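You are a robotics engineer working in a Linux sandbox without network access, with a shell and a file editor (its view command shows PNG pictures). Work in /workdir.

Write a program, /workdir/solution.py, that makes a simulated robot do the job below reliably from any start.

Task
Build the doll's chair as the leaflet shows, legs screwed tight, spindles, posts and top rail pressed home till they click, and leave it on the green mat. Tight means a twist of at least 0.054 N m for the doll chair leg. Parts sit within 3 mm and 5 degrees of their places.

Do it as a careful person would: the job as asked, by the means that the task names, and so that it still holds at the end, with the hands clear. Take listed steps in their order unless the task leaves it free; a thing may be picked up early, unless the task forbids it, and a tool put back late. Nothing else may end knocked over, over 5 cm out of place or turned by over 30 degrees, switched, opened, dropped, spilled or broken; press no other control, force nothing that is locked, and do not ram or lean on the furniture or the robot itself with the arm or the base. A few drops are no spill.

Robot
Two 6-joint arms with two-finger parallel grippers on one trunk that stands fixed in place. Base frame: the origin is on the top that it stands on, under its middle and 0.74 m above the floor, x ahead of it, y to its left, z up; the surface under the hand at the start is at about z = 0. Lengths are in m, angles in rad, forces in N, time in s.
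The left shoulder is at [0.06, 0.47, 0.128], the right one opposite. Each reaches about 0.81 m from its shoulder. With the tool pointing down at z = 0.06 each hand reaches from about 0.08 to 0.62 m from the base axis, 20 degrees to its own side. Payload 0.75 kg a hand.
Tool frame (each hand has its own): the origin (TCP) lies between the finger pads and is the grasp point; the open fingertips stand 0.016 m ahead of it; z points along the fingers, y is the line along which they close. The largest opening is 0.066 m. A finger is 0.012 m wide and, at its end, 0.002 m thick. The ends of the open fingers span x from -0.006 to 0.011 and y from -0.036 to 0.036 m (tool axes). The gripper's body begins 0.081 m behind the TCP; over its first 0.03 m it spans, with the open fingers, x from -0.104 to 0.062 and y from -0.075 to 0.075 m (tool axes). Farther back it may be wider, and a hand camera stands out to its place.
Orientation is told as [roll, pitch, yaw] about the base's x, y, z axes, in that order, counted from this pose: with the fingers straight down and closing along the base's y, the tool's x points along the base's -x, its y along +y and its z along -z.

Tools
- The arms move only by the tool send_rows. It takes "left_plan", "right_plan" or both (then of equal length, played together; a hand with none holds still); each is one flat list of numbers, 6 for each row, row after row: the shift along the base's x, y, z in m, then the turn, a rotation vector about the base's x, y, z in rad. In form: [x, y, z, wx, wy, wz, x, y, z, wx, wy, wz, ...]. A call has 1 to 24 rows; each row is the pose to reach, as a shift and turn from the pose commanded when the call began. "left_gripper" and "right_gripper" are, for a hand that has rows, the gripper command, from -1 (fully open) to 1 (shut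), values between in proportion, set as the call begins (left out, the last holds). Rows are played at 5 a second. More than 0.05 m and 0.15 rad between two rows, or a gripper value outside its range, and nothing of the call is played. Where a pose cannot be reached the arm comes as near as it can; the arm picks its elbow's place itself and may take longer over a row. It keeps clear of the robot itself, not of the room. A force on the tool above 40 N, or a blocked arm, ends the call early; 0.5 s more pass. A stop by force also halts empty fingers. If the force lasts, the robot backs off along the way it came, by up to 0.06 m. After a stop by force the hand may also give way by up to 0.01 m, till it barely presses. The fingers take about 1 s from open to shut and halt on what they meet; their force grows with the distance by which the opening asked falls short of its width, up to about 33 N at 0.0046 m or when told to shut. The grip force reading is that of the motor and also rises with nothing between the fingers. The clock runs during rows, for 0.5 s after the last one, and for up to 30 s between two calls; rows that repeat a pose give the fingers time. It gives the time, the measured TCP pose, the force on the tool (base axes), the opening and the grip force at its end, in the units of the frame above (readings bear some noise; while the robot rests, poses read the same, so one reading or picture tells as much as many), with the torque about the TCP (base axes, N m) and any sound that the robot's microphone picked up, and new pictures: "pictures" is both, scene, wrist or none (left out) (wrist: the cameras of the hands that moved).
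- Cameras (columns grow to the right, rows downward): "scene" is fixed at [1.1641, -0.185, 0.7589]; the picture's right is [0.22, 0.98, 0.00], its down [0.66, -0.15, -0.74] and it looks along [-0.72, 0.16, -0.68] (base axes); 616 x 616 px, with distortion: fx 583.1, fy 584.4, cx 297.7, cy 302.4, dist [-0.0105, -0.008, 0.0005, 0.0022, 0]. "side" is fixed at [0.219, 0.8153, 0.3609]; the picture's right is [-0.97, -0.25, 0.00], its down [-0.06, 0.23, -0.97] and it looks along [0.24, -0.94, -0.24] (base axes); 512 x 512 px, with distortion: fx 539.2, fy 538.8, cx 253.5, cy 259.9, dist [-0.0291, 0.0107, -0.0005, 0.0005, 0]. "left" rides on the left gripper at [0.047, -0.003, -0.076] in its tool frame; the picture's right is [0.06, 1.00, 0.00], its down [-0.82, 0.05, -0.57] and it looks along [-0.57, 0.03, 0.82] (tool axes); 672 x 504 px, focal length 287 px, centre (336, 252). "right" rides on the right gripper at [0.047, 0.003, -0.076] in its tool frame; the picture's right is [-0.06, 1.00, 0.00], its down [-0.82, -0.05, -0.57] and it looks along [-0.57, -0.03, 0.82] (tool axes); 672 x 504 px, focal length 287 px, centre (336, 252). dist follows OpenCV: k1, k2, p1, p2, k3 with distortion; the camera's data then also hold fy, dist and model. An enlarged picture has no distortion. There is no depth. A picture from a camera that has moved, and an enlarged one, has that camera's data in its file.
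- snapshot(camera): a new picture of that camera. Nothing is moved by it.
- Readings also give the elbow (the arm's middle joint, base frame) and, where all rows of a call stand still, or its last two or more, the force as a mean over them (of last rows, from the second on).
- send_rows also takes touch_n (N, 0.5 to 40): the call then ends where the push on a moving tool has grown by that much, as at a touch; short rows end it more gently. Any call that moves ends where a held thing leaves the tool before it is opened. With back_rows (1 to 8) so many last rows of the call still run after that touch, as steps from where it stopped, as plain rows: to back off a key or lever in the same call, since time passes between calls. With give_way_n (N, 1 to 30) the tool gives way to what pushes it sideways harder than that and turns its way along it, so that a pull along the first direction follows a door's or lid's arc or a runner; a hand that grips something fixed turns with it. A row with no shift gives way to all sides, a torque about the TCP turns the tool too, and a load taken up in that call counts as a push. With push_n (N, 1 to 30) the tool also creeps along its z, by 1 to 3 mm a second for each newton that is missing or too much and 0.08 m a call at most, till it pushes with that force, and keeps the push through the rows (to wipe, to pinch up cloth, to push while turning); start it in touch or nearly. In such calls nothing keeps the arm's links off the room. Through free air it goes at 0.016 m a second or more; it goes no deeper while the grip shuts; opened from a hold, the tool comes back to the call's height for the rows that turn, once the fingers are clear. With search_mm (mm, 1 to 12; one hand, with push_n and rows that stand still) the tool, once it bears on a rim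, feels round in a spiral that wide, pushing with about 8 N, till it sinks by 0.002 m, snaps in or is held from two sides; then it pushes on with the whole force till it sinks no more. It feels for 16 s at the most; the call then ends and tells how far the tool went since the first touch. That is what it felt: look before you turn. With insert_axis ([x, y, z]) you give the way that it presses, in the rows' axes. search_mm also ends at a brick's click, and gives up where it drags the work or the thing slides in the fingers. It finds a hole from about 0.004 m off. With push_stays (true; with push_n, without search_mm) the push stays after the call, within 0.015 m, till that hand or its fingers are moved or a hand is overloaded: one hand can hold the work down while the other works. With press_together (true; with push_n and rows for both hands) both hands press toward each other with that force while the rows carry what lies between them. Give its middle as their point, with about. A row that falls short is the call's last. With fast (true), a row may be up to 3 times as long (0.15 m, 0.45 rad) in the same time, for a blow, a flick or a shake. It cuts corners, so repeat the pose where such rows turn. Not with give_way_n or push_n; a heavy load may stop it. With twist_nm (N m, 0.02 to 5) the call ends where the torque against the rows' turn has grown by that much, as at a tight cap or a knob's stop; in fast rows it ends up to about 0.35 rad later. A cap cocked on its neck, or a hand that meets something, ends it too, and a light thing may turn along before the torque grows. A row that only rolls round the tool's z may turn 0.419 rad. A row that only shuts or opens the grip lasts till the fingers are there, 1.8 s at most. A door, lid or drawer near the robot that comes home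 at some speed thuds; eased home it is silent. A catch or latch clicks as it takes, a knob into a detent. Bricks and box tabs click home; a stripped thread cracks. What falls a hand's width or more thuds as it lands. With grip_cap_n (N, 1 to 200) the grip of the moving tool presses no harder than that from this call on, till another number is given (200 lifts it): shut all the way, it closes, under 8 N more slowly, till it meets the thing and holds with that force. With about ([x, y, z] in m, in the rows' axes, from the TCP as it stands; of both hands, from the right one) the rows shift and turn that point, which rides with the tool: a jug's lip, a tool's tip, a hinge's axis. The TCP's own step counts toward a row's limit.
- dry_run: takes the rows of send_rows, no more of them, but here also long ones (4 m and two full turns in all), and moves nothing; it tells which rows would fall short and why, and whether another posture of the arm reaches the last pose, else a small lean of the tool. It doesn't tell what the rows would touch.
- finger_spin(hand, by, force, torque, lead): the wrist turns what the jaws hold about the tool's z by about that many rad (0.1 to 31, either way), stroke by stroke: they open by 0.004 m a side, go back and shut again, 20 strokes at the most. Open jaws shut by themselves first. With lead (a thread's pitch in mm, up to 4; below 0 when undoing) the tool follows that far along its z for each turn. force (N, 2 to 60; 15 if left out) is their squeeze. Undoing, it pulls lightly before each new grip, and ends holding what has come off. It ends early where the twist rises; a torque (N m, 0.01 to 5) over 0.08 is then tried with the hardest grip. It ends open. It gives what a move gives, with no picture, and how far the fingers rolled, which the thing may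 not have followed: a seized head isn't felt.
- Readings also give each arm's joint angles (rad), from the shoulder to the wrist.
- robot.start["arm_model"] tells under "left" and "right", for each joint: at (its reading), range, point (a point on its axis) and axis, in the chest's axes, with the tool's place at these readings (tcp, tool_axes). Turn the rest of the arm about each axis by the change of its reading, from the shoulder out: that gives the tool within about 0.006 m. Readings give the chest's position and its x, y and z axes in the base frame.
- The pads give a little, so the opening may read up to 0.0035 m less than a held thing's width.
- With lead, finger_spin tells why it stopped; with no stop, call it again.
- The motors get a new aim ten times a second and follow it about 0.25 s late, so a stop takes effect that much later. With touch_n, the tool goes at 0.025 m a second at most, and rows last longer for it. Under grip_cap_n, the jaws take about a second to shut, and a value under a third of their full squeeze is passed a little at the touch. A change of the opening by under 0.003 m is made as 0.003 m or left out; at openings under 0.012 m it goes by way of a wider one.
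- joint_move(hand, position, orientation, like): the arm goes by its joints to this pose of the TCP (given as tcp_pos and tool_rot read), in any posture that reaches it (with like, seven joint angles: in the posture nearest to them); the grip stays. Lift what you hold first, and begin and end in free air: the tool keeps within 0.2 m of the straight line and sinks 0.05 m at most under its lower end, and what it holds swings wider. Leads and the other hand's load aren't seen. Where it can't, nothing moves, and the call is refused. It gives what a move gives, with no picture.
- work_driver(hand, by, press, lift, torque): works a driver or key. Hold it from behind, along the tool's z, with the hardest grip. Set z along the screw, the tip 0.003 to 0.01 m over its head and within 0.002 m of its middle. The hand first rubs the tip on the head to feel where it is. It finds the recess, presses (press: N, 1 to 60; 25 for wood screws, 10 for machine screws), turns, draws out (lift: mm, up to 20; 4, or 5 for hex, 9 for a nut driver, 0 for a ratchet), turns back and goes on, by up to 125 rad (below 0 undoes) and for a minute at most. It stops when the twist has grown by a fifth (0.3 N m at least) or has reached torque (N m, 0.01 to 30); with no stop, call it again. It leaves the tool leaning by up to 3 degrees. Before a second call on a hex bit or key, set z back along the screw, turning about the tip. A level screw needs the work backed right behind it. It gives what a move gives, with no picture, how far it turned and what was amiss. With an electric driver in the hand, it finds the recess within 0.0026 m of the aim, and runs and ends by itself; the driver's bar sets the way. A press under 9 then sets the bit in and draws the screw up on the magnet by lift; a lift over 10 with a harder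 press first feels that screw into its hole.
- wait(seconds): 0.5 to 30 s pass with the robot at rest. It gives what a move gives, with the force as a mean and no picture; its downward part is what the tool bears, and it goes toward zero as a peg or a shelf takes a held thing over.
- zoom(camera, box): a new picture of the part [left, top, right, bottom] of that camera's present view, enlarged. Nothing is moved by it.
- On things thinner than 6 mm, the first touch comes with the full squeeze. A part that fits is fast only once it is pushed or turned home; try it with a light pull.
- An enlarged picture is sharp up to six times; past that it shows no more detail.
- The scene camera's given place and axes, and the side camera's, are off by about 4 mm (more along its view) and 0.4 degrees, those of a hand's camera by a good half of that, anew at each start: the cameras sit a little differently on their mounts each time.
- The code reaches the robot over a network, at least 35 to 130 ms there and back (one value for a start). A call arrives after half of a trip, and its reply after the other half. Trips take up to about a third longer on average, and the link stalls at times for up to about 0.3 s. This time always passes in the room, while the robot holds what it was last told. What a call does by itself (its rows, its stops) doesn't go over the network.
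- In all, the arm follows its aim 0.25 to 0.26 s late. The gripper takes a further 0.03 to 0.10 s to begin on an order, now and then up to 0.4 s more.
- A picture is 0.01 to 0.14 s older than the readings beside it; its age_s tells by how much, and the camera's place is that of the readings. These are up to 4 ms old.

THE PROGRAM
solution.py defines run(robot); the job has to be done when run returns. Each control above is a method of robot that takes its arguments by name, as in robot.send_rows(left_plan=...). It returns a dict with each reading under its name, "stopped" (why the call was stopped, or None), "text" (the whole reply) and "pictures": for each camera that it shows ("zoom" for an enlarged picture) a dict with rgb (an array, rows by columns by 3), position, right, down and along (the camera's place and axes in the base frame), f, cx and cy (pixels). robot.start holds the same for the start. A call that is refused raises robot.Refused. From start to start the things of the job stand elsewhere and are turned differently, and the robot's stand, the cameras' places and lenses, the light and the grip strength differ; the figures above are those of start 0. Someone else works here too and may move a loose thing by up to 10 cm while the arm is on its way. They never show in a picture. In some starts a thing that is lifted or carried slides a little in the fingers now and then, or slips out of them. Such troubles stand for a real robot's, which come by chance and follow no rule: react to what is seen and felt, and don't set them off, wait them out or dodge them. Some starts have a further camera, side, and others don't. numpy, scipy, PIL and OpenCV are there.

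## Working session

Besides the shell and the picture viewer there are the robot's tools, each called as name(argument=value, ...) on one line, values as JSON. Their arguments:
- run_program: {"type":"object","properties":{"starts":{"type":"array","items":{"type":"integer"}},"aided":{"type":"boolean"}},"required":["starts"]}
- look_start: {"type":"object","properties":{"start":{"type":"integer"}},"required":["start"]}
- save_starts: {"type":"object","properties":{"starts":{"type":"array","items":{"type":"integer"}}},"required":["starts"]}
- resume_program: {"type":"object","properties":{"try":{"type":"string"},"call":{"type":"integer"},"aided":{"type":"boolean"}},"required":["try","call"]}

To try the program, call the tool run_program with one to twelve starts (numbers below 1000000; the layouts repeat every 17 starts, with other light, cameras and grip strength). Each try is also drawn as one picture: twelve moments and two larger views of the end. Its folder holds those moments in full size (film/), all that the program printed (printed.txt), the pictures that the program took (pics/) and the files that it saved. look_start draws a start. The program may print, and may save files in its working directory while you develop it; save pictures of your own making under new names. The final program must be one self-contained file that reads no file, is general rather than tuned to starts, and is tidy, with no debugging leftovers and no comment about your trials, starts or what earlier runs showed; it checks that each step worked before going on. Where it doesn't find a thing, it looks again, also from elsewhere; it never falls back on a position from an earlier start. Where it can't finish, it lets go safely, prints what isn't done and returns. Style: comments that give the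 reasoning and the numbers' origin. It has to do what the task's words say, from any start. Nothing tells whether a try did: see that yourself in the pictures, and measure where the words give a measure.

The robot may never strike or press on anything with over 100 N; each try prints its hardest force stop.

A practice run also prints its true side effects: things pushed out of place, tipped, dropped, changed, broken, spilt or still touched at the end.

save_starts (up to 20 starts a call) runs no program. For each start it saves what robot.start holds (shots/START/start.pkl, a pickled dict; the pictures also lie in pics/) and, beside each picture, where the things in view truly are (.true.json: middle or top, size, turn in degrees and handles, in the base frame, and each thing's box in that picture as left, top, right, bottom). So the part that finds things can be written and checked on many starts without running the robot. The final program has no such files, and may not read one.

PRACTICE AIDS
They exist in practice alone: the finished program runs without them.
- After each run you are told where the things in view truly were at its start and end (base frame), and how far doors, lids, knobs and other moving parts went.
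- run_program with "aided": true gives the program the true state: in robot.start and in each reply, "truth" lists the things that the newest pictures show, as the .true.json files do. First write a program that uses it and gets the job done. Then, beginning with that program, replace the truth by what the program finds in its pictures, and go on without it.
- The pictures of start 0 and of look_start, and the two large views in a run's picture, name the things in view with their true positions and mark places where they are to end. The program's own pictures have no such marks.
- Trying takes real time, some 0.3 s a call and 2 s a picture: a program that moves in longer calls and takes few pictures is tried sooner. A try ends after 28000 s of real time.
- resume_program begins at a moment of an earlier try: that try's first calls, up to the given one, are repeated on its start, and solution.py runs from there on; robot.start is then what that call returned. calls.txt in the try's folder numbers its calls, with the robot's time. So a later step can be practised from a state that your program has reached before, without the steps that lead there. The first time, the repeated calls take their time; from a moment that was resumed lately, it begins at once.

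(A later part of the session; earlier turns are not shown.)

```bash
cd /workdir; cat src/g_survey.py src/i_cell.py src/i_find.py
```

```text
# ---------------------------------------------------------------- calibration

def upturned_seat(x, y, yaw):
    return pose([x, y, MAT_TOP + SEAT_SIZE[2] / 2], rot(EZ * yaw) @ FLIPPED)


def flat_place(T):
    return np.array([T[0, 3], T[1, 3], heading(T[:3, 0])])


def pair_up(expected, found, slip, tolerance):
    """Index pairs of expected and found points that agree after one common shift up to slip."""
    best = (0.0, np.zeros(0, int), np.zeros(0, int))
    for shift in (found[None] - expected[:, None]).reshape(-1, 3):
        gaps = np.linalg.norm((expected + shift)[:, None] - found, axis=2)
        near = np.flatnonzero(gaps.min(1) < tolerance)
        score = len(near) - gaps.min(1)[near].mean() / tolerance / 2 - norm(shift) / slip / 2
        if norm(shift) < slip and score > best[0]:
            best = (score, near, gaps.argmin(1)[near])
    return best[1:]


class Survey:
    """Fits the errors of both arms and all cameras to sightings of the seat's brass inserts."""

    def __init__(self, owners):
        self.owners, self.sightings, self.places = owners, [], []

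    def add(self, picture, points, pixels):
        """Points of the seat frame were seen at these pixels, with the seat at its latest place."""
        where = apply(upturned_seat(*self.places[-1]), points)
        # A pose reading errs by 0.15 mm and 0.5 mrad, for all points of a picture alike.
        noise = 0.15 ** 2 * np.eye(pixels.size)
        if picture.stance is not None:
            for step in np.diag([0.00015] * 3 + [0.0005] * 3):
                change = (picture.placed(stepped(picture.T, step)).project(where) - picture.project(where)).ravel()
                noise += np.outer(change, change)
        whiten = np.linalg.inv(np.linalg.cholesky(noise))
        self.sightings.append((picture, points, pixels, whiten, len(self.places) - 1))

    def misses(self):
        seats = [upturned_seat(*place) for place in self.places]
        return [whiten @ (p.placed(p.owner.camera(p.stance)).project(apply(seats[k], points)) - pixels).ravel()
                for p, points, pixels, whiten, k in self.sightings]

    def forget(self, first):
        """Drop the sightings from that one on, and what was learnt from them."""
        del self.sightings[first:]
        for owner in self.owners:
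            owner.correct(np.zeros(len(owner.SPREAD)))
        if self.sightings:
            self.solve(20)

    def solve(self, rounds):
        """Corrects the arms and cameras, and gives the seat's latest pose."""
        cuts = np.cumsum([len(owner.SPREAD) for owner in self.owners])

        def residuals(x):
            *errors, places = np.split(x, cuts)
            for owner, part in zip(self.owners, errors):
                owner.correct(part * owner.SPREAD)
            self.places = list(places.reshape(-1, 3) * 0.01)
            miss = np.concatenate(self.misses())
            return np.r_[miss / (1 + (miss / 3) ** 2) ** 0.25, x[:cuts[-1]]]

        x = np.concatenate([owner.errors / owner.SPREAD for owner in self.owners] + [np.ravel(self.places) / 0.01])
        residuals(least_squares(residuals, x, max_nfev=rounds, x_scale=100.0).x)
        return upturned_seat(*self.places[-1])


# ---------------------------------------------------------------- the work cell

PARKED = np.array([0, -0.3, 1.7, 0, 1.2, 0])  # high, and out of the scene camera's way
FIXTURES = [lambda p: p[..., 2], capsule((0, 0, 0), (0, 0, 1.1), 0.045)]  # the table and the trunk


class Cell:
    """The arms, the cameras and what is known about the things on the table."""

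    def __init__(self, robot):
        self.robot, self.parts = robot, []
        self.arms = self.left, self.right = Arm(self, "left"), Arm(self, "right")
        self.scene = FixedCamera(robot.start, "scene")
        self.draw = np.random.default_rng(1)
        self.seat, self.mat, self.leaflet = Seat(upturned_seat(0, 0, 0)), Mat(pose()), Leaflet(pose())
        self.clicks = 0

    def call(self, name, **arguments):
        try:
            reply = getattr(self.robot, name)(**arguments)
        except self.robot.Refused as refusal:
            raise Trouble(f"{name} was refused: {refusal}") from refusal
        for arm in self.arms:
            arm.read(reply)
        self.clicks += any(sound in str(reply.get("heard")) for sound in ("snap", "click"))
        return reply

    def other(self, arm):
        return self.left if arm is self.right else self.right

    def things(self, arm, but=()):
        """What the arm must keep off, apart from the other arm."""
        unknown = [] if self.leaflet in self.parts else [block(pose([0.55, 0, 0]), [0.76, 1.2, 0.54])]
        return FIXTURES + unknown + [part.obstacle() for part in self.parts
                                     if not (part.rides_with(arm) or part in but or part.lost)]

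    def obstacles(self, arm):
        return self.things(arm) + [balls(self.other(arm).balls())]

    def load(self, arm):
        return next((part for part in self.parts if part.parent is arm), None)

    def floor(self, point):
        """Height of the mat or the tray's floor under a point, else of the table."""
        return max([part.floor for part in self.parts if isinstance(part, (Mat, Tray))
                    and np.all(np.abs(apply(inv(part.T), point)[:2]) < part.half)], default=0.0)

    def blockers(self, but=()):
        """Balls of all that may hide the parts named from a camera."""
        arms = [np.column_stack(arm.body(arm.q, np.vstack([PALM, finger_balls(arm.opening)]))) for arm in self.arms]
        return np.vstack(arms + [part.balls() for part in self.parts if part not in but and not part.lost])

    def look(self, owner, points=None, margin=0.01):
        """A new picture, enlarged on the points if there are any."""
        if points is None:
            return Picture(self.call("snapshot", camera=owner.name)["pictures"][owner.name], owner)
        view, points = owner.lens.placed(owner.camera()), np.reshape(points, (-1, 3))
        pixels = view.project(points)
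        low, high = np.clip([pixels.min(0), pixels.max(0)], 0, view.size)
        share = np.max((high - low + 2 * margin / abs(view.pixel(points.mean(0)))) / view.size)
        span = view.size * np.clip(share, 1 / 6, 0.95)  # sharp up to six times
        corner = np.clip((low + high - span) / 2, 0, view.size - span)
        box = [int(round(v)) for v in (*corner, *(corner + span))]
        return Picture(self.call("zoom", camera=owner.name, box=box)["pictures"]["zoom"], owner)

    def travel(self, arm, q, margin=0.03, **options):
        if q is None:
            raise Trouble(f"the {arm.name} arm cannot reach that far")
        arm.follow(arm.spaced(arm.route(arm.q, q, self.obstacles(arm), margin)), **options)

    def park(self, arm):
        self.travel(arm, PARKED)

    def viewpoints(self, arm, points, ranges, dips, count, obstacles):
        """Random free postures whose camera has the points in its picture, clear of its own fingers,
        from a range of distances and of angles below the level."""
        middle, hand, found = points.mean(0), arm.hand_balls, []
        fingers = finger_balls(arm.opening) + [0, 0, 0, 0.003]
        for _ in range(60 * count):
            axes = tool_axes(heading(middle - arm.shoulder) + self.draw.uniform(-1.2, 1.2),
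                             self.draw.uniform(max(1.1 - dips[1], 0), 1.7 - dips[0]), self.draw.uniform(-3, 3))
            sight = axes @ unit([self.draw.uniform(-0.6, -0.15), self.draw.uniform(-0.25, 0.25), 1])
            T = pose(middle - sight * self.draw.uniform(*ranges) - axes @ arm.mount[:3, 3], axes)
            q = arm.posture(T) if dips[0] < np.arcsin(-sight[2]) < dips[1] else None
            if q is None or q[4] < 0.35 or abs(q[3]) > 1.6:
                continue
            view = arm.lens.placed(T @ arm.mount)
            if (view.inside(view.project(points), 20).all() and in_sight(arm.mount[:3, 3], apply(inv(T), points), fingers).all()
                    and arm.clearance(q, obstacles, hand) > 0.04):
                found.append(q)
                if len(found) == count:
                    break
        return found

    def watch(self, arm, points, but, busy):
        """Bring the arm's camera to where it sees the points past all but the parts named, and is clear
        of the balls busy. Best is a near view at a right angle to the scene camera's."""
        middle, obstacles = points.mean(0), self.obstacles(arm) + [balls(busy)]
        worker = self.other(arm)
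        blockers = np.vstack([busy[:len(worker.body(worker.q, PALM)[1])]] + [part.balls() for part in self.parts if part not in but])
        across = unit(middle - self.scene.camera()[:3, 3])

        def worth(q):
            eye = arm.camera(q)[:3, 3]
            return (3 * in_sight(eye, points, blockers + [0, 0, 0, 0.003]).mean() - abs(unit(middle - eye) @ across)
                    - 2 * norm(middle - eye) - 0.12 * norm(q - arm.q))

        choice = self.viewpoints(arm, points, (0.2, 0.38), (0.2, 0.9), 40, obstacles)
        if not choice:
            raise Trouble(f"the {arm.name} camera finds no view")
        self.travel(arm, max(choice, key=worth))

    def shape_of(self, parts):
        """The solids of some parts in the first one's frame. The tip of a fitted rod is left out."""
        return [(apply(inv(parts[0].T) @ part.T, corners), tone) for part in parts
                for corners, tone in part.shape[:2 if isinstance(part, Rod) and part.parent is self.seat else None]]

    def fit(self, parts, T, free, pictures):
        """The pose near T of the first of the parts, with the others riding on it, and its quality."""
        blockers = self.blockers(parts)
        for picture in pictures:
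            picture.blockers = blockers
        if len(parts) == 1 and isinstance(parts[0], Rod):  # a turn about its own axis does not show
            free = free - np.outer(np.r_[0, 0, 0, T[:3, 2]], T[:3, 2] @ free[3:])
        shape = self.shape_of(parts)
        found = fit_shape(shape, T, free, pictures)
        others = [fit_shape(shape, found[0] @ slide, free, pictures) for slide in parts[0].slides]
        return max([found] + others, key=lambda fit: fit[1].mean() + 0.015 * (fit is found))

    @property
    def work(self):
        """The seat and all that has been fitted to it."""
        return [self.seat] + [part for part in self.parts if part.parent is self.seat]

    def look_at_work(self):
        """Pictures of the work from the scene camera and from the hands that have it in view."""
        corners = np.vstack([part.corners() for part in self.work])
        arms = [arm for arm in self.arms if arm.lens.inside(arm.lens.placed(arm.camera()).project(corners)).mean() > 0.5]
        pictures = [self.look(owner, corners, 0.03) for owner in [self.scene] + arms]
        self.keep("work", pictures, self.work)
        return pictures

    def place_work(self, pictures, about=None):
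        """Find the work's place on the table anew by its outline, and finer by its open holes. It may
        have swung round a point."""
        seat, best = self.seat, (0.0,)
        for spread, swing in [(0.003, 0), (0.008, 0)] + [(0.008, a) for a in (0.2, -0.2, 0.4, -0.4, 0.6, 0.8)]:
            T = turned(seat.T, EZ * swing, seat.T[:3, 3] if about is None else about)
            T, quality = self.fit(self.work, T, sliding(T, spread, 10 * spread), pictures)
            best = max(best, (quality.mean(), T), key=lambda b: b[0])
            if best[0] > 0.5:
                break
        self.note("work", mm(difference(best[-1], seat.T)), round(best[0], 2), swing)
        if best[0] < 0.38:
            return False
        T = best[1]
        if abs(T[2, 2]) < 0.9:
            seat.T = T
            return True
        marks, radius = (HOLES, HOLE_RADIUS) if T[2, 2] > 0 else (INSERTS, INSERT_RADIUS)
        marks, slopes, misses = apply(T, marks), [np.eye(3) * [0.2, 0.2, 0.02]], [np.zeros(3)]
        for picture in pictures:
            weight = 1 / np.hypot(1, picture.pixel(marks[0]) / 0.0004)
            for disc in find_discs(picture, pose(marks.mean(0)), 0.1, radius):
                mark = min(marks, key=lambda m: norm(m - disc))
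                if norm(mark - disc) < 0.003:
                    slopes.append(weight * np.c_[np.eye(2), np.cross(EZ, mark - T[:3, 3])[:2]])
                    misses.append(weight * (disc - mark)[:2])
        x, y, yaw = np.linalg.lstsq(np.vstack(slopes), np.concatenate(misses), rcond=None)[0]
        self.note("discs", len(slopes) - 1, mm([x, y, yaw]))
        seat.T = stepped(T, np.array([x, y, 0, 0, 0, yaw]))
        return True

    def place_held(self, arm, part, pictures, spread=1.0):
        """Find how a part sits in the fingers: it can slide along the pads and swing about their normal."""
        x, y, z = arm.T[:3, :3].T * spread
        T, quality = self.fit([part], part.T, freedoms(part.T, [x * 0.003, y * 0.001 / spread, z * 0.003],
                                              [x * 0.015, y * 0.06, z * 0.015], arm.T[:3, 3]), pictures)
        self.note("held", mm(difference(T, part.T)), quality.round(2))
        if np.sum(quality > 0.3) < 2:
            return False
        part.T = T
        return True


# ---------------------------------------------------------------- finding things

WORKSPACE = np.array([0.42, -0.08, 0]), 0.48  # middle and radius of what the hands can reach together


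class Finder(Cell):
    """Finds the kit, calibrates the arms on it and keeps track of what has moved."""

    def glimpses(self, middle, reach):
        """Pictures of a patch of the table: the scene camera's, then the hands' from several places."""
        patch = middle + ring(reach + 0.05, 0, 8)
        yield self.look(self.scene, np.vstack([patch, patch + EZ * 0.1]) if reach < 0.3 else None)
        for arm in 2 * sorted(self.arms, key=lambda arm: norm(middle - arm.shoulder)):
            views = self.viewpoints(arm, middle[None], (0.3, 0.5), (0.8, 1.6), 4, self.obstacles(arm))
            if views and self.load(arm) is None:
                self.travel(arm, min(views, key=lambda q: norm(q - arm.q)))
                yield self.look(arm)
                self.park(arm)

    def corners_at(self, parts, T):
        return apply(T, np.vstack([corners for corners, _ in self.shape_of(parts)]))

    def share_in_view(self, parts, T, picture):
        corners = self.corners_at(parts, T)
        return np.mean(in_sight(picture.eye, corners, self.blockers(parts)) & picture.inside(picture.project(corners)))

    def match(self, parts, T, picture, spread):
        """Whether an enlarged picture shows a part, with those that ride on it, about at T. If it does,
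        that is its place from now on."""
        first, picture = parts[0], picture.tinted(parts[0].tint)
        T, quality = self.fit(parts, T, sliding(T, spread, 0.03), [picture])
        if quality[0] < 0.55 and isinstance(first, (Rod, Rail)) and first.parent is None:  # an end may lie on a rim
            tipped = self.fit(parts, T, freedoms(T, np.diag([spread, spread, 0.003]), np.eye(3) * 0.12), [picture])
            T, quality = tipped if tipped[1][0] > 0.6 else (T, quality)
        self.note("match", first.name, picture.owner.name, mm(difference(T, first.T)), quality.round(2))
        if quality[0] > 0.45:
            first.T, first.lost = T, False
        return quality[0] > 0.45

    def seek(self, parts, middle, reach, step, rests=None):
        """Find a part, with those that ride on it, within reach of a point, trying places a step apart."""
        first, middle = parts[0], middle * [1, 1, 0]
        for picture in self.glimpses(middle, reach):
            picture, fits = picture.tinted(first.tint), []
            picture.blockers = self.blockers(parts + [self.leaflet])
            for T in search(picture, self.shape_of(parts), rests or first.rests, middle, reach, step):
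                ray, rise = picture.eye - T[:3, 3], 0 if isinstance(first, (Mat, Tray, Leaflet)) else self.floor(T[:3, 3])
                T = shifted(T, ray * rise / ray[2])
                if self.share_in_view(parts, T, picture) > 0.4:
                    fits.append(self.fit(parts, T, sliding(T, step, 0.06), [picture]))
            for T, quality in sorted(fits, key=lambda fit: -fit[1][0])[:3]:
                self.note("seek", first.name, picture.owner.name, mm(flat_place(T)), quality.round(2))
                if self.match(parts, T, self.look(picture.owner, self.corners_at(parts, T), 0.03), 0.004):
                    self.keep("seek", [picture], parts)
                    self.parts += [part for part in parts if part not in self.parts]
                    return
        raise Trouble(f"the {first.name} is not to be seen")

    def confirm(self, parts, picture=None, spread=0.008):
        """Whether a part, with those that ride on it, is still about where it was, as far as the scene
        camera can tell. Corrects its place."""
        T = parts[0].T
        picture = picture or self.look(self.scene, self.corners_at(parts, T), 0.03)
        return self.share_in_view(parts, T, picture) < 0.3 or self.match(parts, T, picture, spread)

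    def locate(self, parts, rests=None):
        """Find a part where it was, else as far around as it may have been moved, else anywhere."""
        first = parts[0]
        if first.lost or not self.confirm(parts):
            try:
                self.seek(parts, first.corners().mean(0), 0.15, 0.006, rests)
            except Trouble:
                self.seek(parts, *WORKSPACE, 0.008, rests)

    def find_kit(self):
        self.parts = []
        self.seek([self.leaflet], *WORKSPACE, 0.016)
        self.seek([self.mat], *WORKSPACE, 0.012)
        self.seek([self.seat], self.mat.T[:3, 3], 0.15, 0.008)
        self.tray = LegTray(pose())
        for tray in (self.tray, UprightTray(pose())):
            rods = [kind(pose(place)) for kind, place in tray.slots]
            for rod in rods:
                rod.attach(tray)
            self.seek([tray] + rods, *WORKSPACE, 0.012)
        rail = Rail(pose())
        self.seek([rail], self.tray.T[:3, 3], 0.3, 0.008)
        rail.attach(self.tray)

    def check_tray(self, tray):
        """See that what should be on a tray is there, and find what has gone."""
        picture = self.look(self.scene, np.vstack([tray.corners(), tray.corners() + EZ * 0.12]), 0.02)
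        contents = [part for part in self.parts if part.parent is tray]
        rods = [part for part in contents if isinstance(part, Rod)]
        if len(rods) > 2:  # they show the tray's place better than its pale rim does
            T, quality = self.fit(rods, rods[0].T, sliding(rods[0].T, 0.008, 0.03), [picture])
            tray.T = T @ inv(rods[0].local) if quality[0] > 0.5 else tray.T
        for part in contents:
            if not self.confirm([part], picture, 0.003):
                part.attach(None)
                self.locate([part])

    def take_stock(self):
        """Look at all that is not in a hand or part of the work."""
        for part in sorted(self.parts, key=lambda part: part.lost):
            if isinstance(part, Tray):
                self.check_tray(part)
            elif part.parent is None and part is not self.seat:
                self.locate([part])

    def sight_inserts(self, owner, margin):
        """A close picture of the seat's inserts, which of them it shows, and where they seem to be."""
        inserts = apply(self.seat.T, INSERTS)
        picture = self.look(owner, inserts, margin)
        found = find_discs(picture, pose(inserts.mean(0)), 0.14, INSERT_RADIUS)
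        mine, theirs = pair_up(inserts, found, 0.045, 0.015)
        return picture, INSERTS[mine], picture.project(found[theirs])

    def calibrate(self, arm, survey, count=10):
        """Look at the inserts from postures that differ as much as they can. Tells whether that worked
        and the seat lay still meanwhile."""
        self.locate([self.seat])
        fixed, marks, pixels = self.sight_inserts(self.scene, 0.03)
        choice = self.viewpoints(arm, apply(self.seat.T, INSERTS), (0.2, 0.36), (0.55, 1.6), 80, self.obstacles(arm))
        if len(marks) < 3 or not choice:
            return False
        survey.places.append(flat_place(self.seat.T))
        survey.add(fixed, marks, pixels)
        chosen = [min(choice, key=lambda q: abs(q[5]) + abs(q[3]))]
        while len(chosen) < count:
            chosen.append(max(choice, key=lambda q: min(norm((q - c) * [3, 3, 2, 1.5, 1.5, 0.5]) for c in chosen)))
        seen = 0
        for q in sorted(chosen, key=lambda q: q[5]):
            self.travel(arm, q, 0.04)
            sighting = self.sight_inserts(arm, 0.025 if seen else 0.05)
            if len(sighting[1]) >= 3:
                seen += 1
                survey.add(*sighting)
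                if seen in (1, 3):
                    self.seat.T = survey.solve(6)
        self.park(arm)
        self.seat.T = survey.solve(20)
        fixed, marks, pixels = self.sight_inserts(self.scene, 0.03)
        marks = apply(self.seat.T, marks)
        self.note("calibrated", arm.name, seen, [round(float(np.sqrt(np.mean(m ** 2))), 1) for m in survey.misses()])
        return seen > count / 2 and len(marks) >= 3 and np.abs(fixed.at_height(pixels, marks[0, 2]) - marks).max() < 0.001

    def calibrate_arms(self):
        survey = Survey([*self.arms, self.scene])
        for arm in self.arms:
            for _ in range(3):
                sound = len(survey.sightings)
                if self.calibrate(arm, survey):
                    break
                survey.forget(sound)
            else:
                raise Trouble(f"the {arm.name} camera does not see the seat's inserts")
```

```bash
cd /workdir; cat src/j_skills.py src/j_work.py
```

```text
# ---------------------------------------------------------------- handling

BACK = pose([0, 0, -0.05])  # a grip is approached and left along the fingers
HOVER = 0.035
FLANK = np.array([0.0115, 0, 0.002])  # on the lower side of the shut fingers, which is level at a tilt of 1.3


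def spin(angle):
    return pose(axes=rot(EZ * angle))


def rod_grip(height, tilt, depth=0.0):
    """Tool pose in a rod's frame; the rod passes at that height, depth ahead of the TCP."""
    axes = tool_axes(0, tilt)
    return pose(EZ * height - axes[:, 2] * depth, axes)


def shallow_grips(kind, height, tilts):
    """Grips with the fingertips' lowest corner level with the side of a rod, to take it when it lies."""
    return [(rod_grip(height, tilt, FINGERTIP - (0.9 * kind.girth - 0.007 * np.cos(tilt)) / np.sin(tilt)) @ spin(roll), 0.3 + 0.2 * tilt)
            for tilt in tilts for roll in (0, np.pi)]


class Hands(Finder):
    """Skills that need one arm to work and the other to watch or hold."""

    def best_spin(self, arm, part, T, grip, obstacles, play, drop=0.0):
        """Rating and tool pose of the best way to have a grip on a part at T, with that play of the fingers.
        To let go of a rod, the fingertips may keep it from the table by a drop."""
        options = [T @ spin(angle) @ grip for angle in part.spins]
        lying = abs(T[2, 2]) < 0.5  # then the fingertips have to come down on the table
        if lying:
            options = [G for G in options if G[2, 3] + FINGERTIP * G[2, 2] > T[2, 3] - part.girth - 0.001 - drop]
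        rated = [(arm.rate([G @ BACK, shifted(G, EZ * (0.007 + drop) * lying), shifted(G, EZ * HOVER)], obstacles, part.width + play), G)
                 for G in options]
        return max(rated, key=lambda r: r[0], default=(-9.0, None))

    def plan_grip(self, arm, parts, goal, grips):
        """Rating, part and tool pose of the best way to take one of some like parts so that it can be put
        at the goal. Grips are tool poses in the part's frame, each with its merit."""
        best = (0.0, None, None)
        for grip, merit in sorted(grips, key=lambda g: -g[1]):
            if merit <= best[0]:
                break
            place, _ = self.best_spin(arm, parts[0], goal, grip, self.things(arm, parts[:1]), 0.004)
            for part in parts:
                if place * merit > best[0]:
                    pick, G = self.best_spin(arm, part, part.T, grip, self.things(arm, [part]), 0.02)
                    best = max(best, (min(pick, place) * merit, part, G), key=lambda b: b[0])
        return best

    def approach(self, arm, T, opening, margin=0.02):
        """Bring the empty hand to a pose, with its fingers that far open."""
        self.put_aside(arm)
        self.travel(arm, arm.posture(T), margin, **arm.jaws(opening))

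    def pick(self, arm, part, G, force):
        """Take a part in the tool pose G, after a last look from close by."""
        grip, ray = inv(part.T) @ G, unit(part.T[:3, 3] - self.scene.camera()[:3, 3])
        self.approach(arm, G @ BACK, part.width + 0.02, 0.03)
        pictures = [self.look(owner, part.corners(), 0.025) for owner in (arm, self.scene)]
        # A part that is astray may lie on something: one camera could not tell that from lying farther off.
        tip, depths = (0.005, [0]) if isinstance(part.parent, Tray) else (0.06, [0, 0.015, -0.015, -0.035])
        free = freedoms(part.T, np.diag([0.006, 0.006, 0.001 + 0.08 * tip]), np.diag([tip, tip, 0.05]))
        T, quality = max((self.fit([part], shifted(part.T, ray * depth), free, pictures) for depth in depths), key=lambda fit: fit[1].mean())
        self.note("pick", part.name, mm(difference(T, part.T)), quality.round(2))
        self.keep("pick", pictures, [part], T)
        if quality.mean() < 0.42:
            raise Trouble(f"the {part.name} is not where it was")
        moved, part.T = difference(T, part.T), T
        if norm(moved[:3]) > 0.018 or norm(moved[3:]) > 0.2:
            raise Trouble(f"the {part.name} needs another grip")
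        arm.glide(T @ grip, 0.008)
        arm.settle(T @ grip, tolerance=0.001, tries=4)
        arm.take(part, force)
        part.attach(arm)
        arm.glide(shifted(arm.T, EZ * HOVER), 0.006)

    def carried_to(self, arm, part, T):
        """The tool pose that puts a held part at T with the least turn."""
        now = part.T
        turn = between(now[:3, 2], T[:3, 2]) if isinstance(part, Rod) else difference(T, now)[3:]
        return shifted(turned(arm.T, turn, now[:3, 3]), T[:3, 3] - now[:3, 3])

    def bring(self, arm, part, T):
        """The posture that holds a part just above a pose."""
        rating, G = self.best_spin(arm, part, T, inv(part.local), self.things(arm), 0.004, 0.008)
        if rating <= 0:
            raise Trouble(f"no room for the hand with the {part.name}")
        return arm.posture(shifted(G, EZ * HOVER))

    def offer(self, arm, part, mouth):
        """Hold a part over its place (mouth: its pose in the seat's frame as it first touches) and
        measure both with the scene camera and the other hand's."""
        T = self.seat.T @ mouth
        q = self.bring(arm, part, T)
        points = np.vstack([T[:3, 3], apply(self.seat.T, mouth[:3, 3] * [1, 1, 0.1]), apply(shifted(T, EZ * HOVER), part.beads[::3, :3])])
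        self.watch(self.other(arm), points, [part, self.seat], arm.balls(q))
        self.travel(arm, q)
        arm.settle(arm.forward(q), tolerance=0.002, tries=2)
        self.inspect(arm, part)

    def lay(self, arm, part, T):
        """Put a held part down."""
        self.travel(arm, self.bring(arm, part, T), 0.02)
        self.place_held(arm, part, [self.look(owner, part.corners()) for owner in (self.scene, arm)])
        G = self.carried_to(arm, part, T)
        arm.glide(shifted(G, EZ * 0.008))
        arm.settle(shifted(G, EZ * 0.005), tolerance=0.002, tries=2)
        arm.glide(shifted(G, -EZ * 0.002), 0.002, free=False)
        part.parent, part.local = None, T
        self.release(arm, 0.02)
        self.park(arm)
        self.locate([part])

    def put_aside(self, arm):
        """Lay down what a hand holds, if anything."""
        part, best = self.load(arm), (0.0, None)
        if part is None:
            return
        for T in itertools.islice(self.free_places(arm, part), 200):
            best = max(best, (self.best_spin(arm, part, T, inv(part.local), self.things(arm), 0.02, 0.008)[0], T), key=lambda b: b[0])
            if best[0] > 0.7:
                break
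        if best[1] is None:
            raise Trouble(f"no place to lay the {part.name} down")
        self.lay(arm, part, best[1])

    def inspect(self, arm, part):
        both = np.vstack([part.corners(), self.seat.corners()])
        pictures = [self.look(owner, both) for owner in (self.scene, self.other(arm))]
        if not self.place_work(pictures):
            raise Trouble("the seat is not where it was")
        pictures.append(self.look(arm, part.corners()))
        found = any(self.place_held(arm, part, pictures, spread) for spread in (1, 4))
        self.keep("inspect", pictures, [part] + self.work)
        if not found:
            raise Trouble(f"the {part.name} is not in the fingers")

    def enter(self, arm, rod, mouth, depth):
        """Lower a held rod until its tip has sunk that far into its hole."""
        for _ in range(3):
            T = self.seat.T @ mouth
            G, tip = self.carried_to(arm, rod, T), rod.local[:3, 3]
            arm.glide(shifted(G, EZ * 0.008))
            arm.settle(shifted(G, EZ * 0.008), tip, 0.001, 3)
            miss = arm.settle(shifted(G, EZ * 0.003), tip)
            arm.glide(shifted(G, -EZ * (depth + 0.003)), 0.002, free=False)
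            if T[2, 3] - rod.T[2, 3] < depth - 0.001:
                self.push(arm, shifted(G, -EZ * depth), rod.T[:3, 3], 9)
            sunk = T[2, 3] - rod.T[2, 3]
            self.note("enter", mm([miss, sunk]), mm(rod.T[:3, 3] - T[:3, 3]))
            if sunk > depth - 0.002:
                self.inspect(arm, rod)
                off = apply(inv(self.seat.T @ mouth), rod.T[:3, 3])
                self.note("entered", mm(off))
                if norm(off[:2]) < (0.005 if depth else 0.003) and off[2] < 0.0024 - depth:
                    return
            arm.glide(shifted(G, EZ * 0.02))
            self.inspect(arm, rod)
        raise Trouble(f"the {rod.name} does not go into its hole")

    def release(self, arm, play, back=BACK):
        """Open the fingers by some play and draw them off."""
        arm.grip(arm.opening + play)
        arm.glide(arm.T @ back, 0.007)

    def plan_hold(self, arm, spots, busy):
        """Rating, spot and tool pose of the best way to press on the seat with the fingertips, at one of
        some spots with their merit, keeping clear of the balls busy."""
        obstacles, best = self.things(arm, [self.seat]) + [balls(busy)], (0.0, None, None)
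        for spot, merit in sorted(spots, key=lambda s: -s[1]):
            for aside in (0, 0.3, -0.3, 0.6, -0.6, 0.9, -0.9):
                for tilt, roll in itertools.product((0.4, 0.6, 0.8, 1.0), (0, np.pi)):
                    worth = merit * (1 - 0.1 * abs(aside))
                    axes = tool_axes(heading(spot - arm.shoulder) + aside, tilt, roll)
                    G = pose(spot - axes @ [-0.006 if roll else 0.008, 0, FINGERTIP], axes)  # the tip's lowest corner
                    if worth > best[0]:
                        best = max(best, (worth * arm.rate([shifted(G, EZ * 0.03), G], obstacles, 0.014), spot, G), key=lambda b: b[0])
        return best

    def hold_down(self, arm, spots, busy, force):
        rating, spot, G = self.plan_hold(arm, spots, busy)
        if G is None:
            raise Trouble("no room to hold the seat")
        self.note("hold", round(rating, 2), mm(spot))
        self.approach(arm, shifted(G, EZ * 0.03), 0.014)
        arm.glide(shifted(G, EZ * 0.008))
        arm.settle(shifted(G, EZ * 0.004), tolerance=0.002, tries=3)
        arm.glide(G, 0.002, free=False)
        arm.command([arm.aim + share * arm.lean(spot, -EZ * force) for share in (0.3, 0.6, 1)])
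        self.note("held down", mm(difference(arm.T, G)[:3]))
        if arm.T[2, 3] < G[2, 3] - 0.005:
            raise Trouble("the fingertips missed the seat")

    def let_up(self, arm):
        arm.glide(shifted(arm.T, EZ * 0.03), 0.008)

    def push(self, arm, G, point, most):
        """Push down on a point with a force that grows up to the most, or till something clicks, and keep
        the hand from drifting aside from G. Gives how far below G it got."""
        q, trim, clicks = arm.inverse(G, arm.q), np.zeros(6), self.clicks
        rest = q - arm.lag(q, arm.way)
        for force in np.arange(3, most + 1, 3):
            arm.command([rest + trim + arm.lean(point, -EZ * force)])
            miss = difference(G, arm.T)
            self.note("push", force, mm(miss), arm.force)
            # At a reading of 40 N the robot would stop by itself and lose its aim.
            if self.clicks > clicks or miss[2] > 0.012 or norm(arm.force) > 33:
                break
            trim += 0.6 * np.linalg.solve(arm.jacobian(arm.q, arm.T[:3, 3]), miss * [1, 1, 0, 1, 1, 1])
        arm.command([rest + share * (arm.aim - rest) for share in (0.66, 0.33, 0)])
        arm.relax()
        return miss[2]

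    def press_top(self, arm, part, top):
        """Press on a point of a part with the flank of the shut fingers; a grip slides on it at 22 N. Tells
        whether it clicked."""
        obstacles, options = self.things(arm, [part]), []
        for tilt, angle in itertools.product((1.2, 1.3), ROUND):
            axes = tool_axes(heading(arm.T[:3, 2]) + angle, tilt)
            G = pose(top - axes @ FLANK, axes)
            rating = min(arm.rate([shifted(G, EZ * 0.02), G], obstacles, 0.0), 0.5) * (1 - 0.2 * abs(wrap(angle)))
            options.append((rating, G))
        rating, G = max(options, key=lambda option: option[0])
        if rating <= 0:
            raise Trouble(f"no room to press the {part.name}")
        self.approach(arm, shifted(G, EZ * 0.015), 0, 0.01)
        arm.settle(shifted(G, EZ * 0.004), FLANK, 0.001, 4)
        arm.glide(G, 0.002, free=False)
        clicks = self.clicks
        sunk = self.push(arm, G, top, 48)
        self.note("pressed", round(rating, 2), mm(sunk), self.clicks - clicks, self.true(part))
        arm.glide(shifted(G, EZ * 0.02))
        return self.clicks > clicks

    def loose(self, kind, arm):
        """Parts of a kind that are not fitted yet, the nearest to the arm first."""
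        found = [part for part in self.parts if isinstance(part, kind) and part.parent is not self.seat]
        return sorted(found, key=lambda part: norm(part.T[:3, 3] - arm.shoulder))

    def free_places(self, arm, part):
        """Random poses in which a part can lie on a tray or on the table, among the other things and in
        the scene camera's sight."""
        trays = [tray for tray in self.parts if isinstance(tray, Tray)]
        known = np.vstack([thing.corners() for thing in trays + [self.mat, self.leaflet]])
        hull, things = cv2.convexHull(np.float32(known[:, :2])), self.things(arm, [part])
        work, view = np.vstack([fitted.balls() for fitted in self.work]), self.scene.lens
        for _ in range(6000):
            T = pose(arm.shoulder * [1, 1, 0] + self.draw.uniform(0.3, 0.6) * level(self.draw.uniform(-1.5, 1.5)))
            T = shifted(T @ spin(self.draw.uniform(0, 2 * np.pi)) @ part.rests[-1], EZ * self.floor(T[:3, 3]))
            points = part.balls(T)[:, :3] + EZ * 0.005  # raised clear of what it lies on
            if (all(cv2.pointPolygonTest(hull, point[:2].tolist(), False) > 0 for point in points[[0, -1]])
                    and min(thing.obstacle()(points).min() for thing in (self.mat, self.leaflet)) > 0.04
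                    and min((distance(points) - part.beads[:, 3]).min() for distance in things) > 0.003
                    and in_sight(view.eye, points, work).all() and view.inside(view.project(points)).all()):
                yield T

    def plan_restage(self, carrier, arm, part, goal, grips, least):
        """Rating, place and first grip of a way to lay a part down from where it can be taken to its goal."""
        now, best = part.T, (least, None, None)
        ahead = [(grip, merit) for grip, merit in grips if self.best_spin(arm, part, goal, grip, self.things(arm, [part]), 0.004)[0] > 0.1]
        for count, T in enumerate(itertools.islice(self.free_places(carrier, part), 300)):
            part.T = T
            second = self.plan_grip(arm, [part], goal, ahead)[0]
            part.T = now
            if second > best[0]:
                first, _, G = self.plan_grip(carrier, [part], T, grips)
                best = max(best, (min(first, second), T, G), key=lambda b: b[0])
            if best[0] > 0.7 - count / 400:
                break
        return best

    def fetch(self, arm, kind, goal, grips, force):
        """Get a part of a kind into the fingers, in a grip with which it can be put at the goal."""
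        held = self.load(arm)
        if isinstance(held, kind) and self.best_spin(arm, held, goal, inv(held.local), self.things(arm), 0.004)[0] > 0.1:
            return held
        for hand in self.arms:
            self.put_aside(hand)
        for tray in {part.parent for part in self.loose(kind, arm)} - {None}:
            self.check_tray(tray)
        rating, part, G = self.plan_grip(arm, self.loose(kind, arm), goal, grips)
        if rating < 0.15:
            stray = self.loose(kind, arm)[0]
            for carrier in (arm, self.other(arm)):
                better, T, first = self.plan_restage(carrier, arm, stray, goal, grips, 2 * rating)
                self.note("restage", carrier.name, round(rating, 2), round(better, 2), T is not None and mm(flat_place(T)))
                if T is not None:
                    self.pick(carrier, stray, first, force)
                    self.lay(carrier, stray, T)
                    rating, part, G = self.plan_grip(arm, [stray], goal, grips)
                    break
        if G is None:
            raise Trouble(f"no grip on the {kind.name}")
        self.note("fetch", kind.name, round(rating, 2))
        self.pick(arm, part, G, force)
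        return part


# ---------------------------------------------------------------- moving the work

LEG_GRIP = 0.106  # above the stud's tip
STOOL_HEIGHT = SEAT_SIZE[2] + Leg.length - Leg.shank
WIDE_BACK = pose([0, 0, -0.07])
Move = collections.namedtuple("Move", "rating arm grip part path")  # the grip is a tool pose in the seat's frame


class Mover(Hands):
    """Carries the seat with all that is fitted to it. It is lifted: sliding it round takes more twist
    than a grip on a leg can give."""

    def leg_grips(self):
        """The fingers close along the line to the seat's middle, so that its weight bears on the pads and
        not on their friction."""
        return [(leg.local @ spin(heading(inv(leg.local)[:3, 3]) + angle) @ rod_grip(LEG_GRIP, tilt), leg, 1 - abs(tilt))
                for tilt in (0, 0.3, -0.3) for leg in self.work if isinstance(leg, Leg) for angle in (np.pi / 2, -np.pi / 2)]

    def edge_grips(self):
        """The fingers lie 45 mm deep on the seat's faces, half way between two legs."""
        grips, seat = [], block(np.eye(4), SEAT_SIZE)
        for side, slant, face in itertools.product(range(4), np.radians(np.arange(-40, 41, 10)), (EZ, -EZ)):
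            out = level(side * np.pi / 2 + slant)
            grip = pose(level(side * np.pi / 2) * SEAT_SIZE / 2 - 0.03 * out, np.c_[np.cross(out, face), face, -out])
            if np.min(seat(apply(grip, PALM[:, :3])) - PALM[:, 3]) > 0.005:
                grips.append((grip, self.seat, 1 - 0.2 * abs(slant)))
        return grips

    def hops(self, goal, around):
        """Paths of the seat, 25 mm clear of the mat, to over a goal, each with a rating of its room."""
        start, back = self.seat.T, inv(self.seat.T)
        load = np.vstack([part.balls(back @ part.T) for part in self.work])
        step = difference(goal, start)
        for whole_turn in (0, 2 * np.pi)[:1 + (norm(step[3:]) > 2.5)]:
            path, room = [], 1.0
            for share in np.linspace(0, 1, 13):
                T = stepped(start, share * (step - whole_turn * np.r_[0, 0, 0, unit(step[3:])]))
                path.append(shifted(T, EZ * max(MAT_TOP + 0.025 - np.min(apply(T, load[:, :3])[:, 2] - load[:, 3]), 0)))
                room = min(room, *((distance(apply(path[-1], load[:, :3])) - load[:, 3]).min() / 0.02 for distance in around))
            yield path + [goal], room

    def plan_move(self, arms, grips, goals, least=0.0):
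        """The best way to bring the seat to one of the goals (poses with their merit), or None."""
        best, hops = None, {}
        for arm in arms:
            around = self.things(arm, self.work)
            for grip, part, firm in grips:
                G, opening = self.seat.T @ grip, part.width + 0.028
                first = arm.rate([G @ WIDE_BACK, G], self.things(arm, [part]), opening)
                for index, (goal, worth) in sorted(enumerate(goals), key=lambda g: -g[1][1]):
                    merit = firm * worth
                    if first * merit <= least:
                        break
                    ends = min(first, arm.rate([goal @ grip, goal @ grip @ WIDE_BACK], around, opening))
                    if ends * merit <= least:
                        continue
                    hops[index] = hops.get(index) or list(self.hops(goal, around))
                    for path, room in hops[index]:
                        rating = merit * min(ends, room, arm.rate([G] + [T @ grip for T in path], around, part.width))
                        if rating > least:
                            least, best = rating, Move(rating, arm, grip, part, path)
        return best

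    def stand_by(self, move):
        """Bring the other arm to watch while one makes a move."""
        back = inv(self.seat.T)
        work = [part.balls(T @ back @ part.T) for part in self.work for T in move.path]
        hand = [move.arm.balls(move.arm.posture(T @ move.grip)) for T in move.path[::-1] + [self.seat.T]]
        self.watch(self.other(move.arm), apply(move.path[-1], INSERTS), self.work, np.vstack(hand + work))

    def place_aloft(self):
        """Find how the work hangs in the hand that holds it."""
        seat, pictures = self.seat, self.look_at_work()
        for spread in (1, 3):
            T, quality = self.fit(self.work, seat.T, spread * freedoms(seat.T, np.eye(3) * 0.005, np.eye(3) * 0.04), pictures)
            self.note("aloft", mm(difference(T, seat.T)), quality.round(2))
            if quality.mean() > 0.42:
                seat.T = T
                self.keep("aloft", pictures, self.work)
                return
        raise Trouble("the work does not hang as it should")

    def take_work(self, move):
        arm, seat = move.arm, self.seat
        self.approach(arm, seat.T @ move.grip @ WIDE_BACK, move.part.width + 0.028)
        if seat.parent is not None:
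            self.place_aloft()
        elif not self.place_work(self.look_at_work()):
            raise Trouble("the seat is not where it was")
        arm.glide(seat.T @ move.grip, 0.008)
        arm.settle(seat.T @ move.grip, tolerance=0.001, tries=4)
        arm.take(move.part, 200)
        self.note("taken", arm.opening, mm(difference(arm.T, seat.T @ move.grip)))
        seat.attach(arm)

    def leave_work(self, move):
        move.arm.bias = move.arm.unloaded  # what it has learnt since is the sag under the load
        move.arm.relax()
        self.release(move.arm, 0.028, WIDE_BACK)

    def carry_work(self, move):
        arm, grip = move.arm, inv(self.seat.local)
        arm.glide(move.path[0] @ grip, 0.004)
        arm.glide([T @ grip for T in move.path[1:-1]], 0.012)
        self.note("carried", arm.opening, mm(difference(arm.T, move.path[-2] @ grip)), mm(self.seat.T[:3, 3]), self.true(self.seat))
        if not arm.holds():
            raise Trouble("the work slipped out of the fingers")

    def set_down(self, move):
        arm, seat = move.arm, self.seat
        self.place_aloft()
        arm.glide(shifted(move.path[-1] @ inv(seat.local), -EZ * 0.002), 0.003, free=False)
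        seat.parent, seat.local = None, move.path[-1]
        self.leave_work(move)
        if not self.place_work(self.look_at_work(), arm.T[:3, 3]):
            raise Trouble("the seat is not where it should be")

    def move_work(self, arms, grips, goals):
        move = self.plan_move(arms, grips, goals)
        if move is None:
            raise Trouble("no way to move the work")
        self.stand_by(move)
        self.take_work(move)
        self.carry_work(move)
        self.set_down(move)
```

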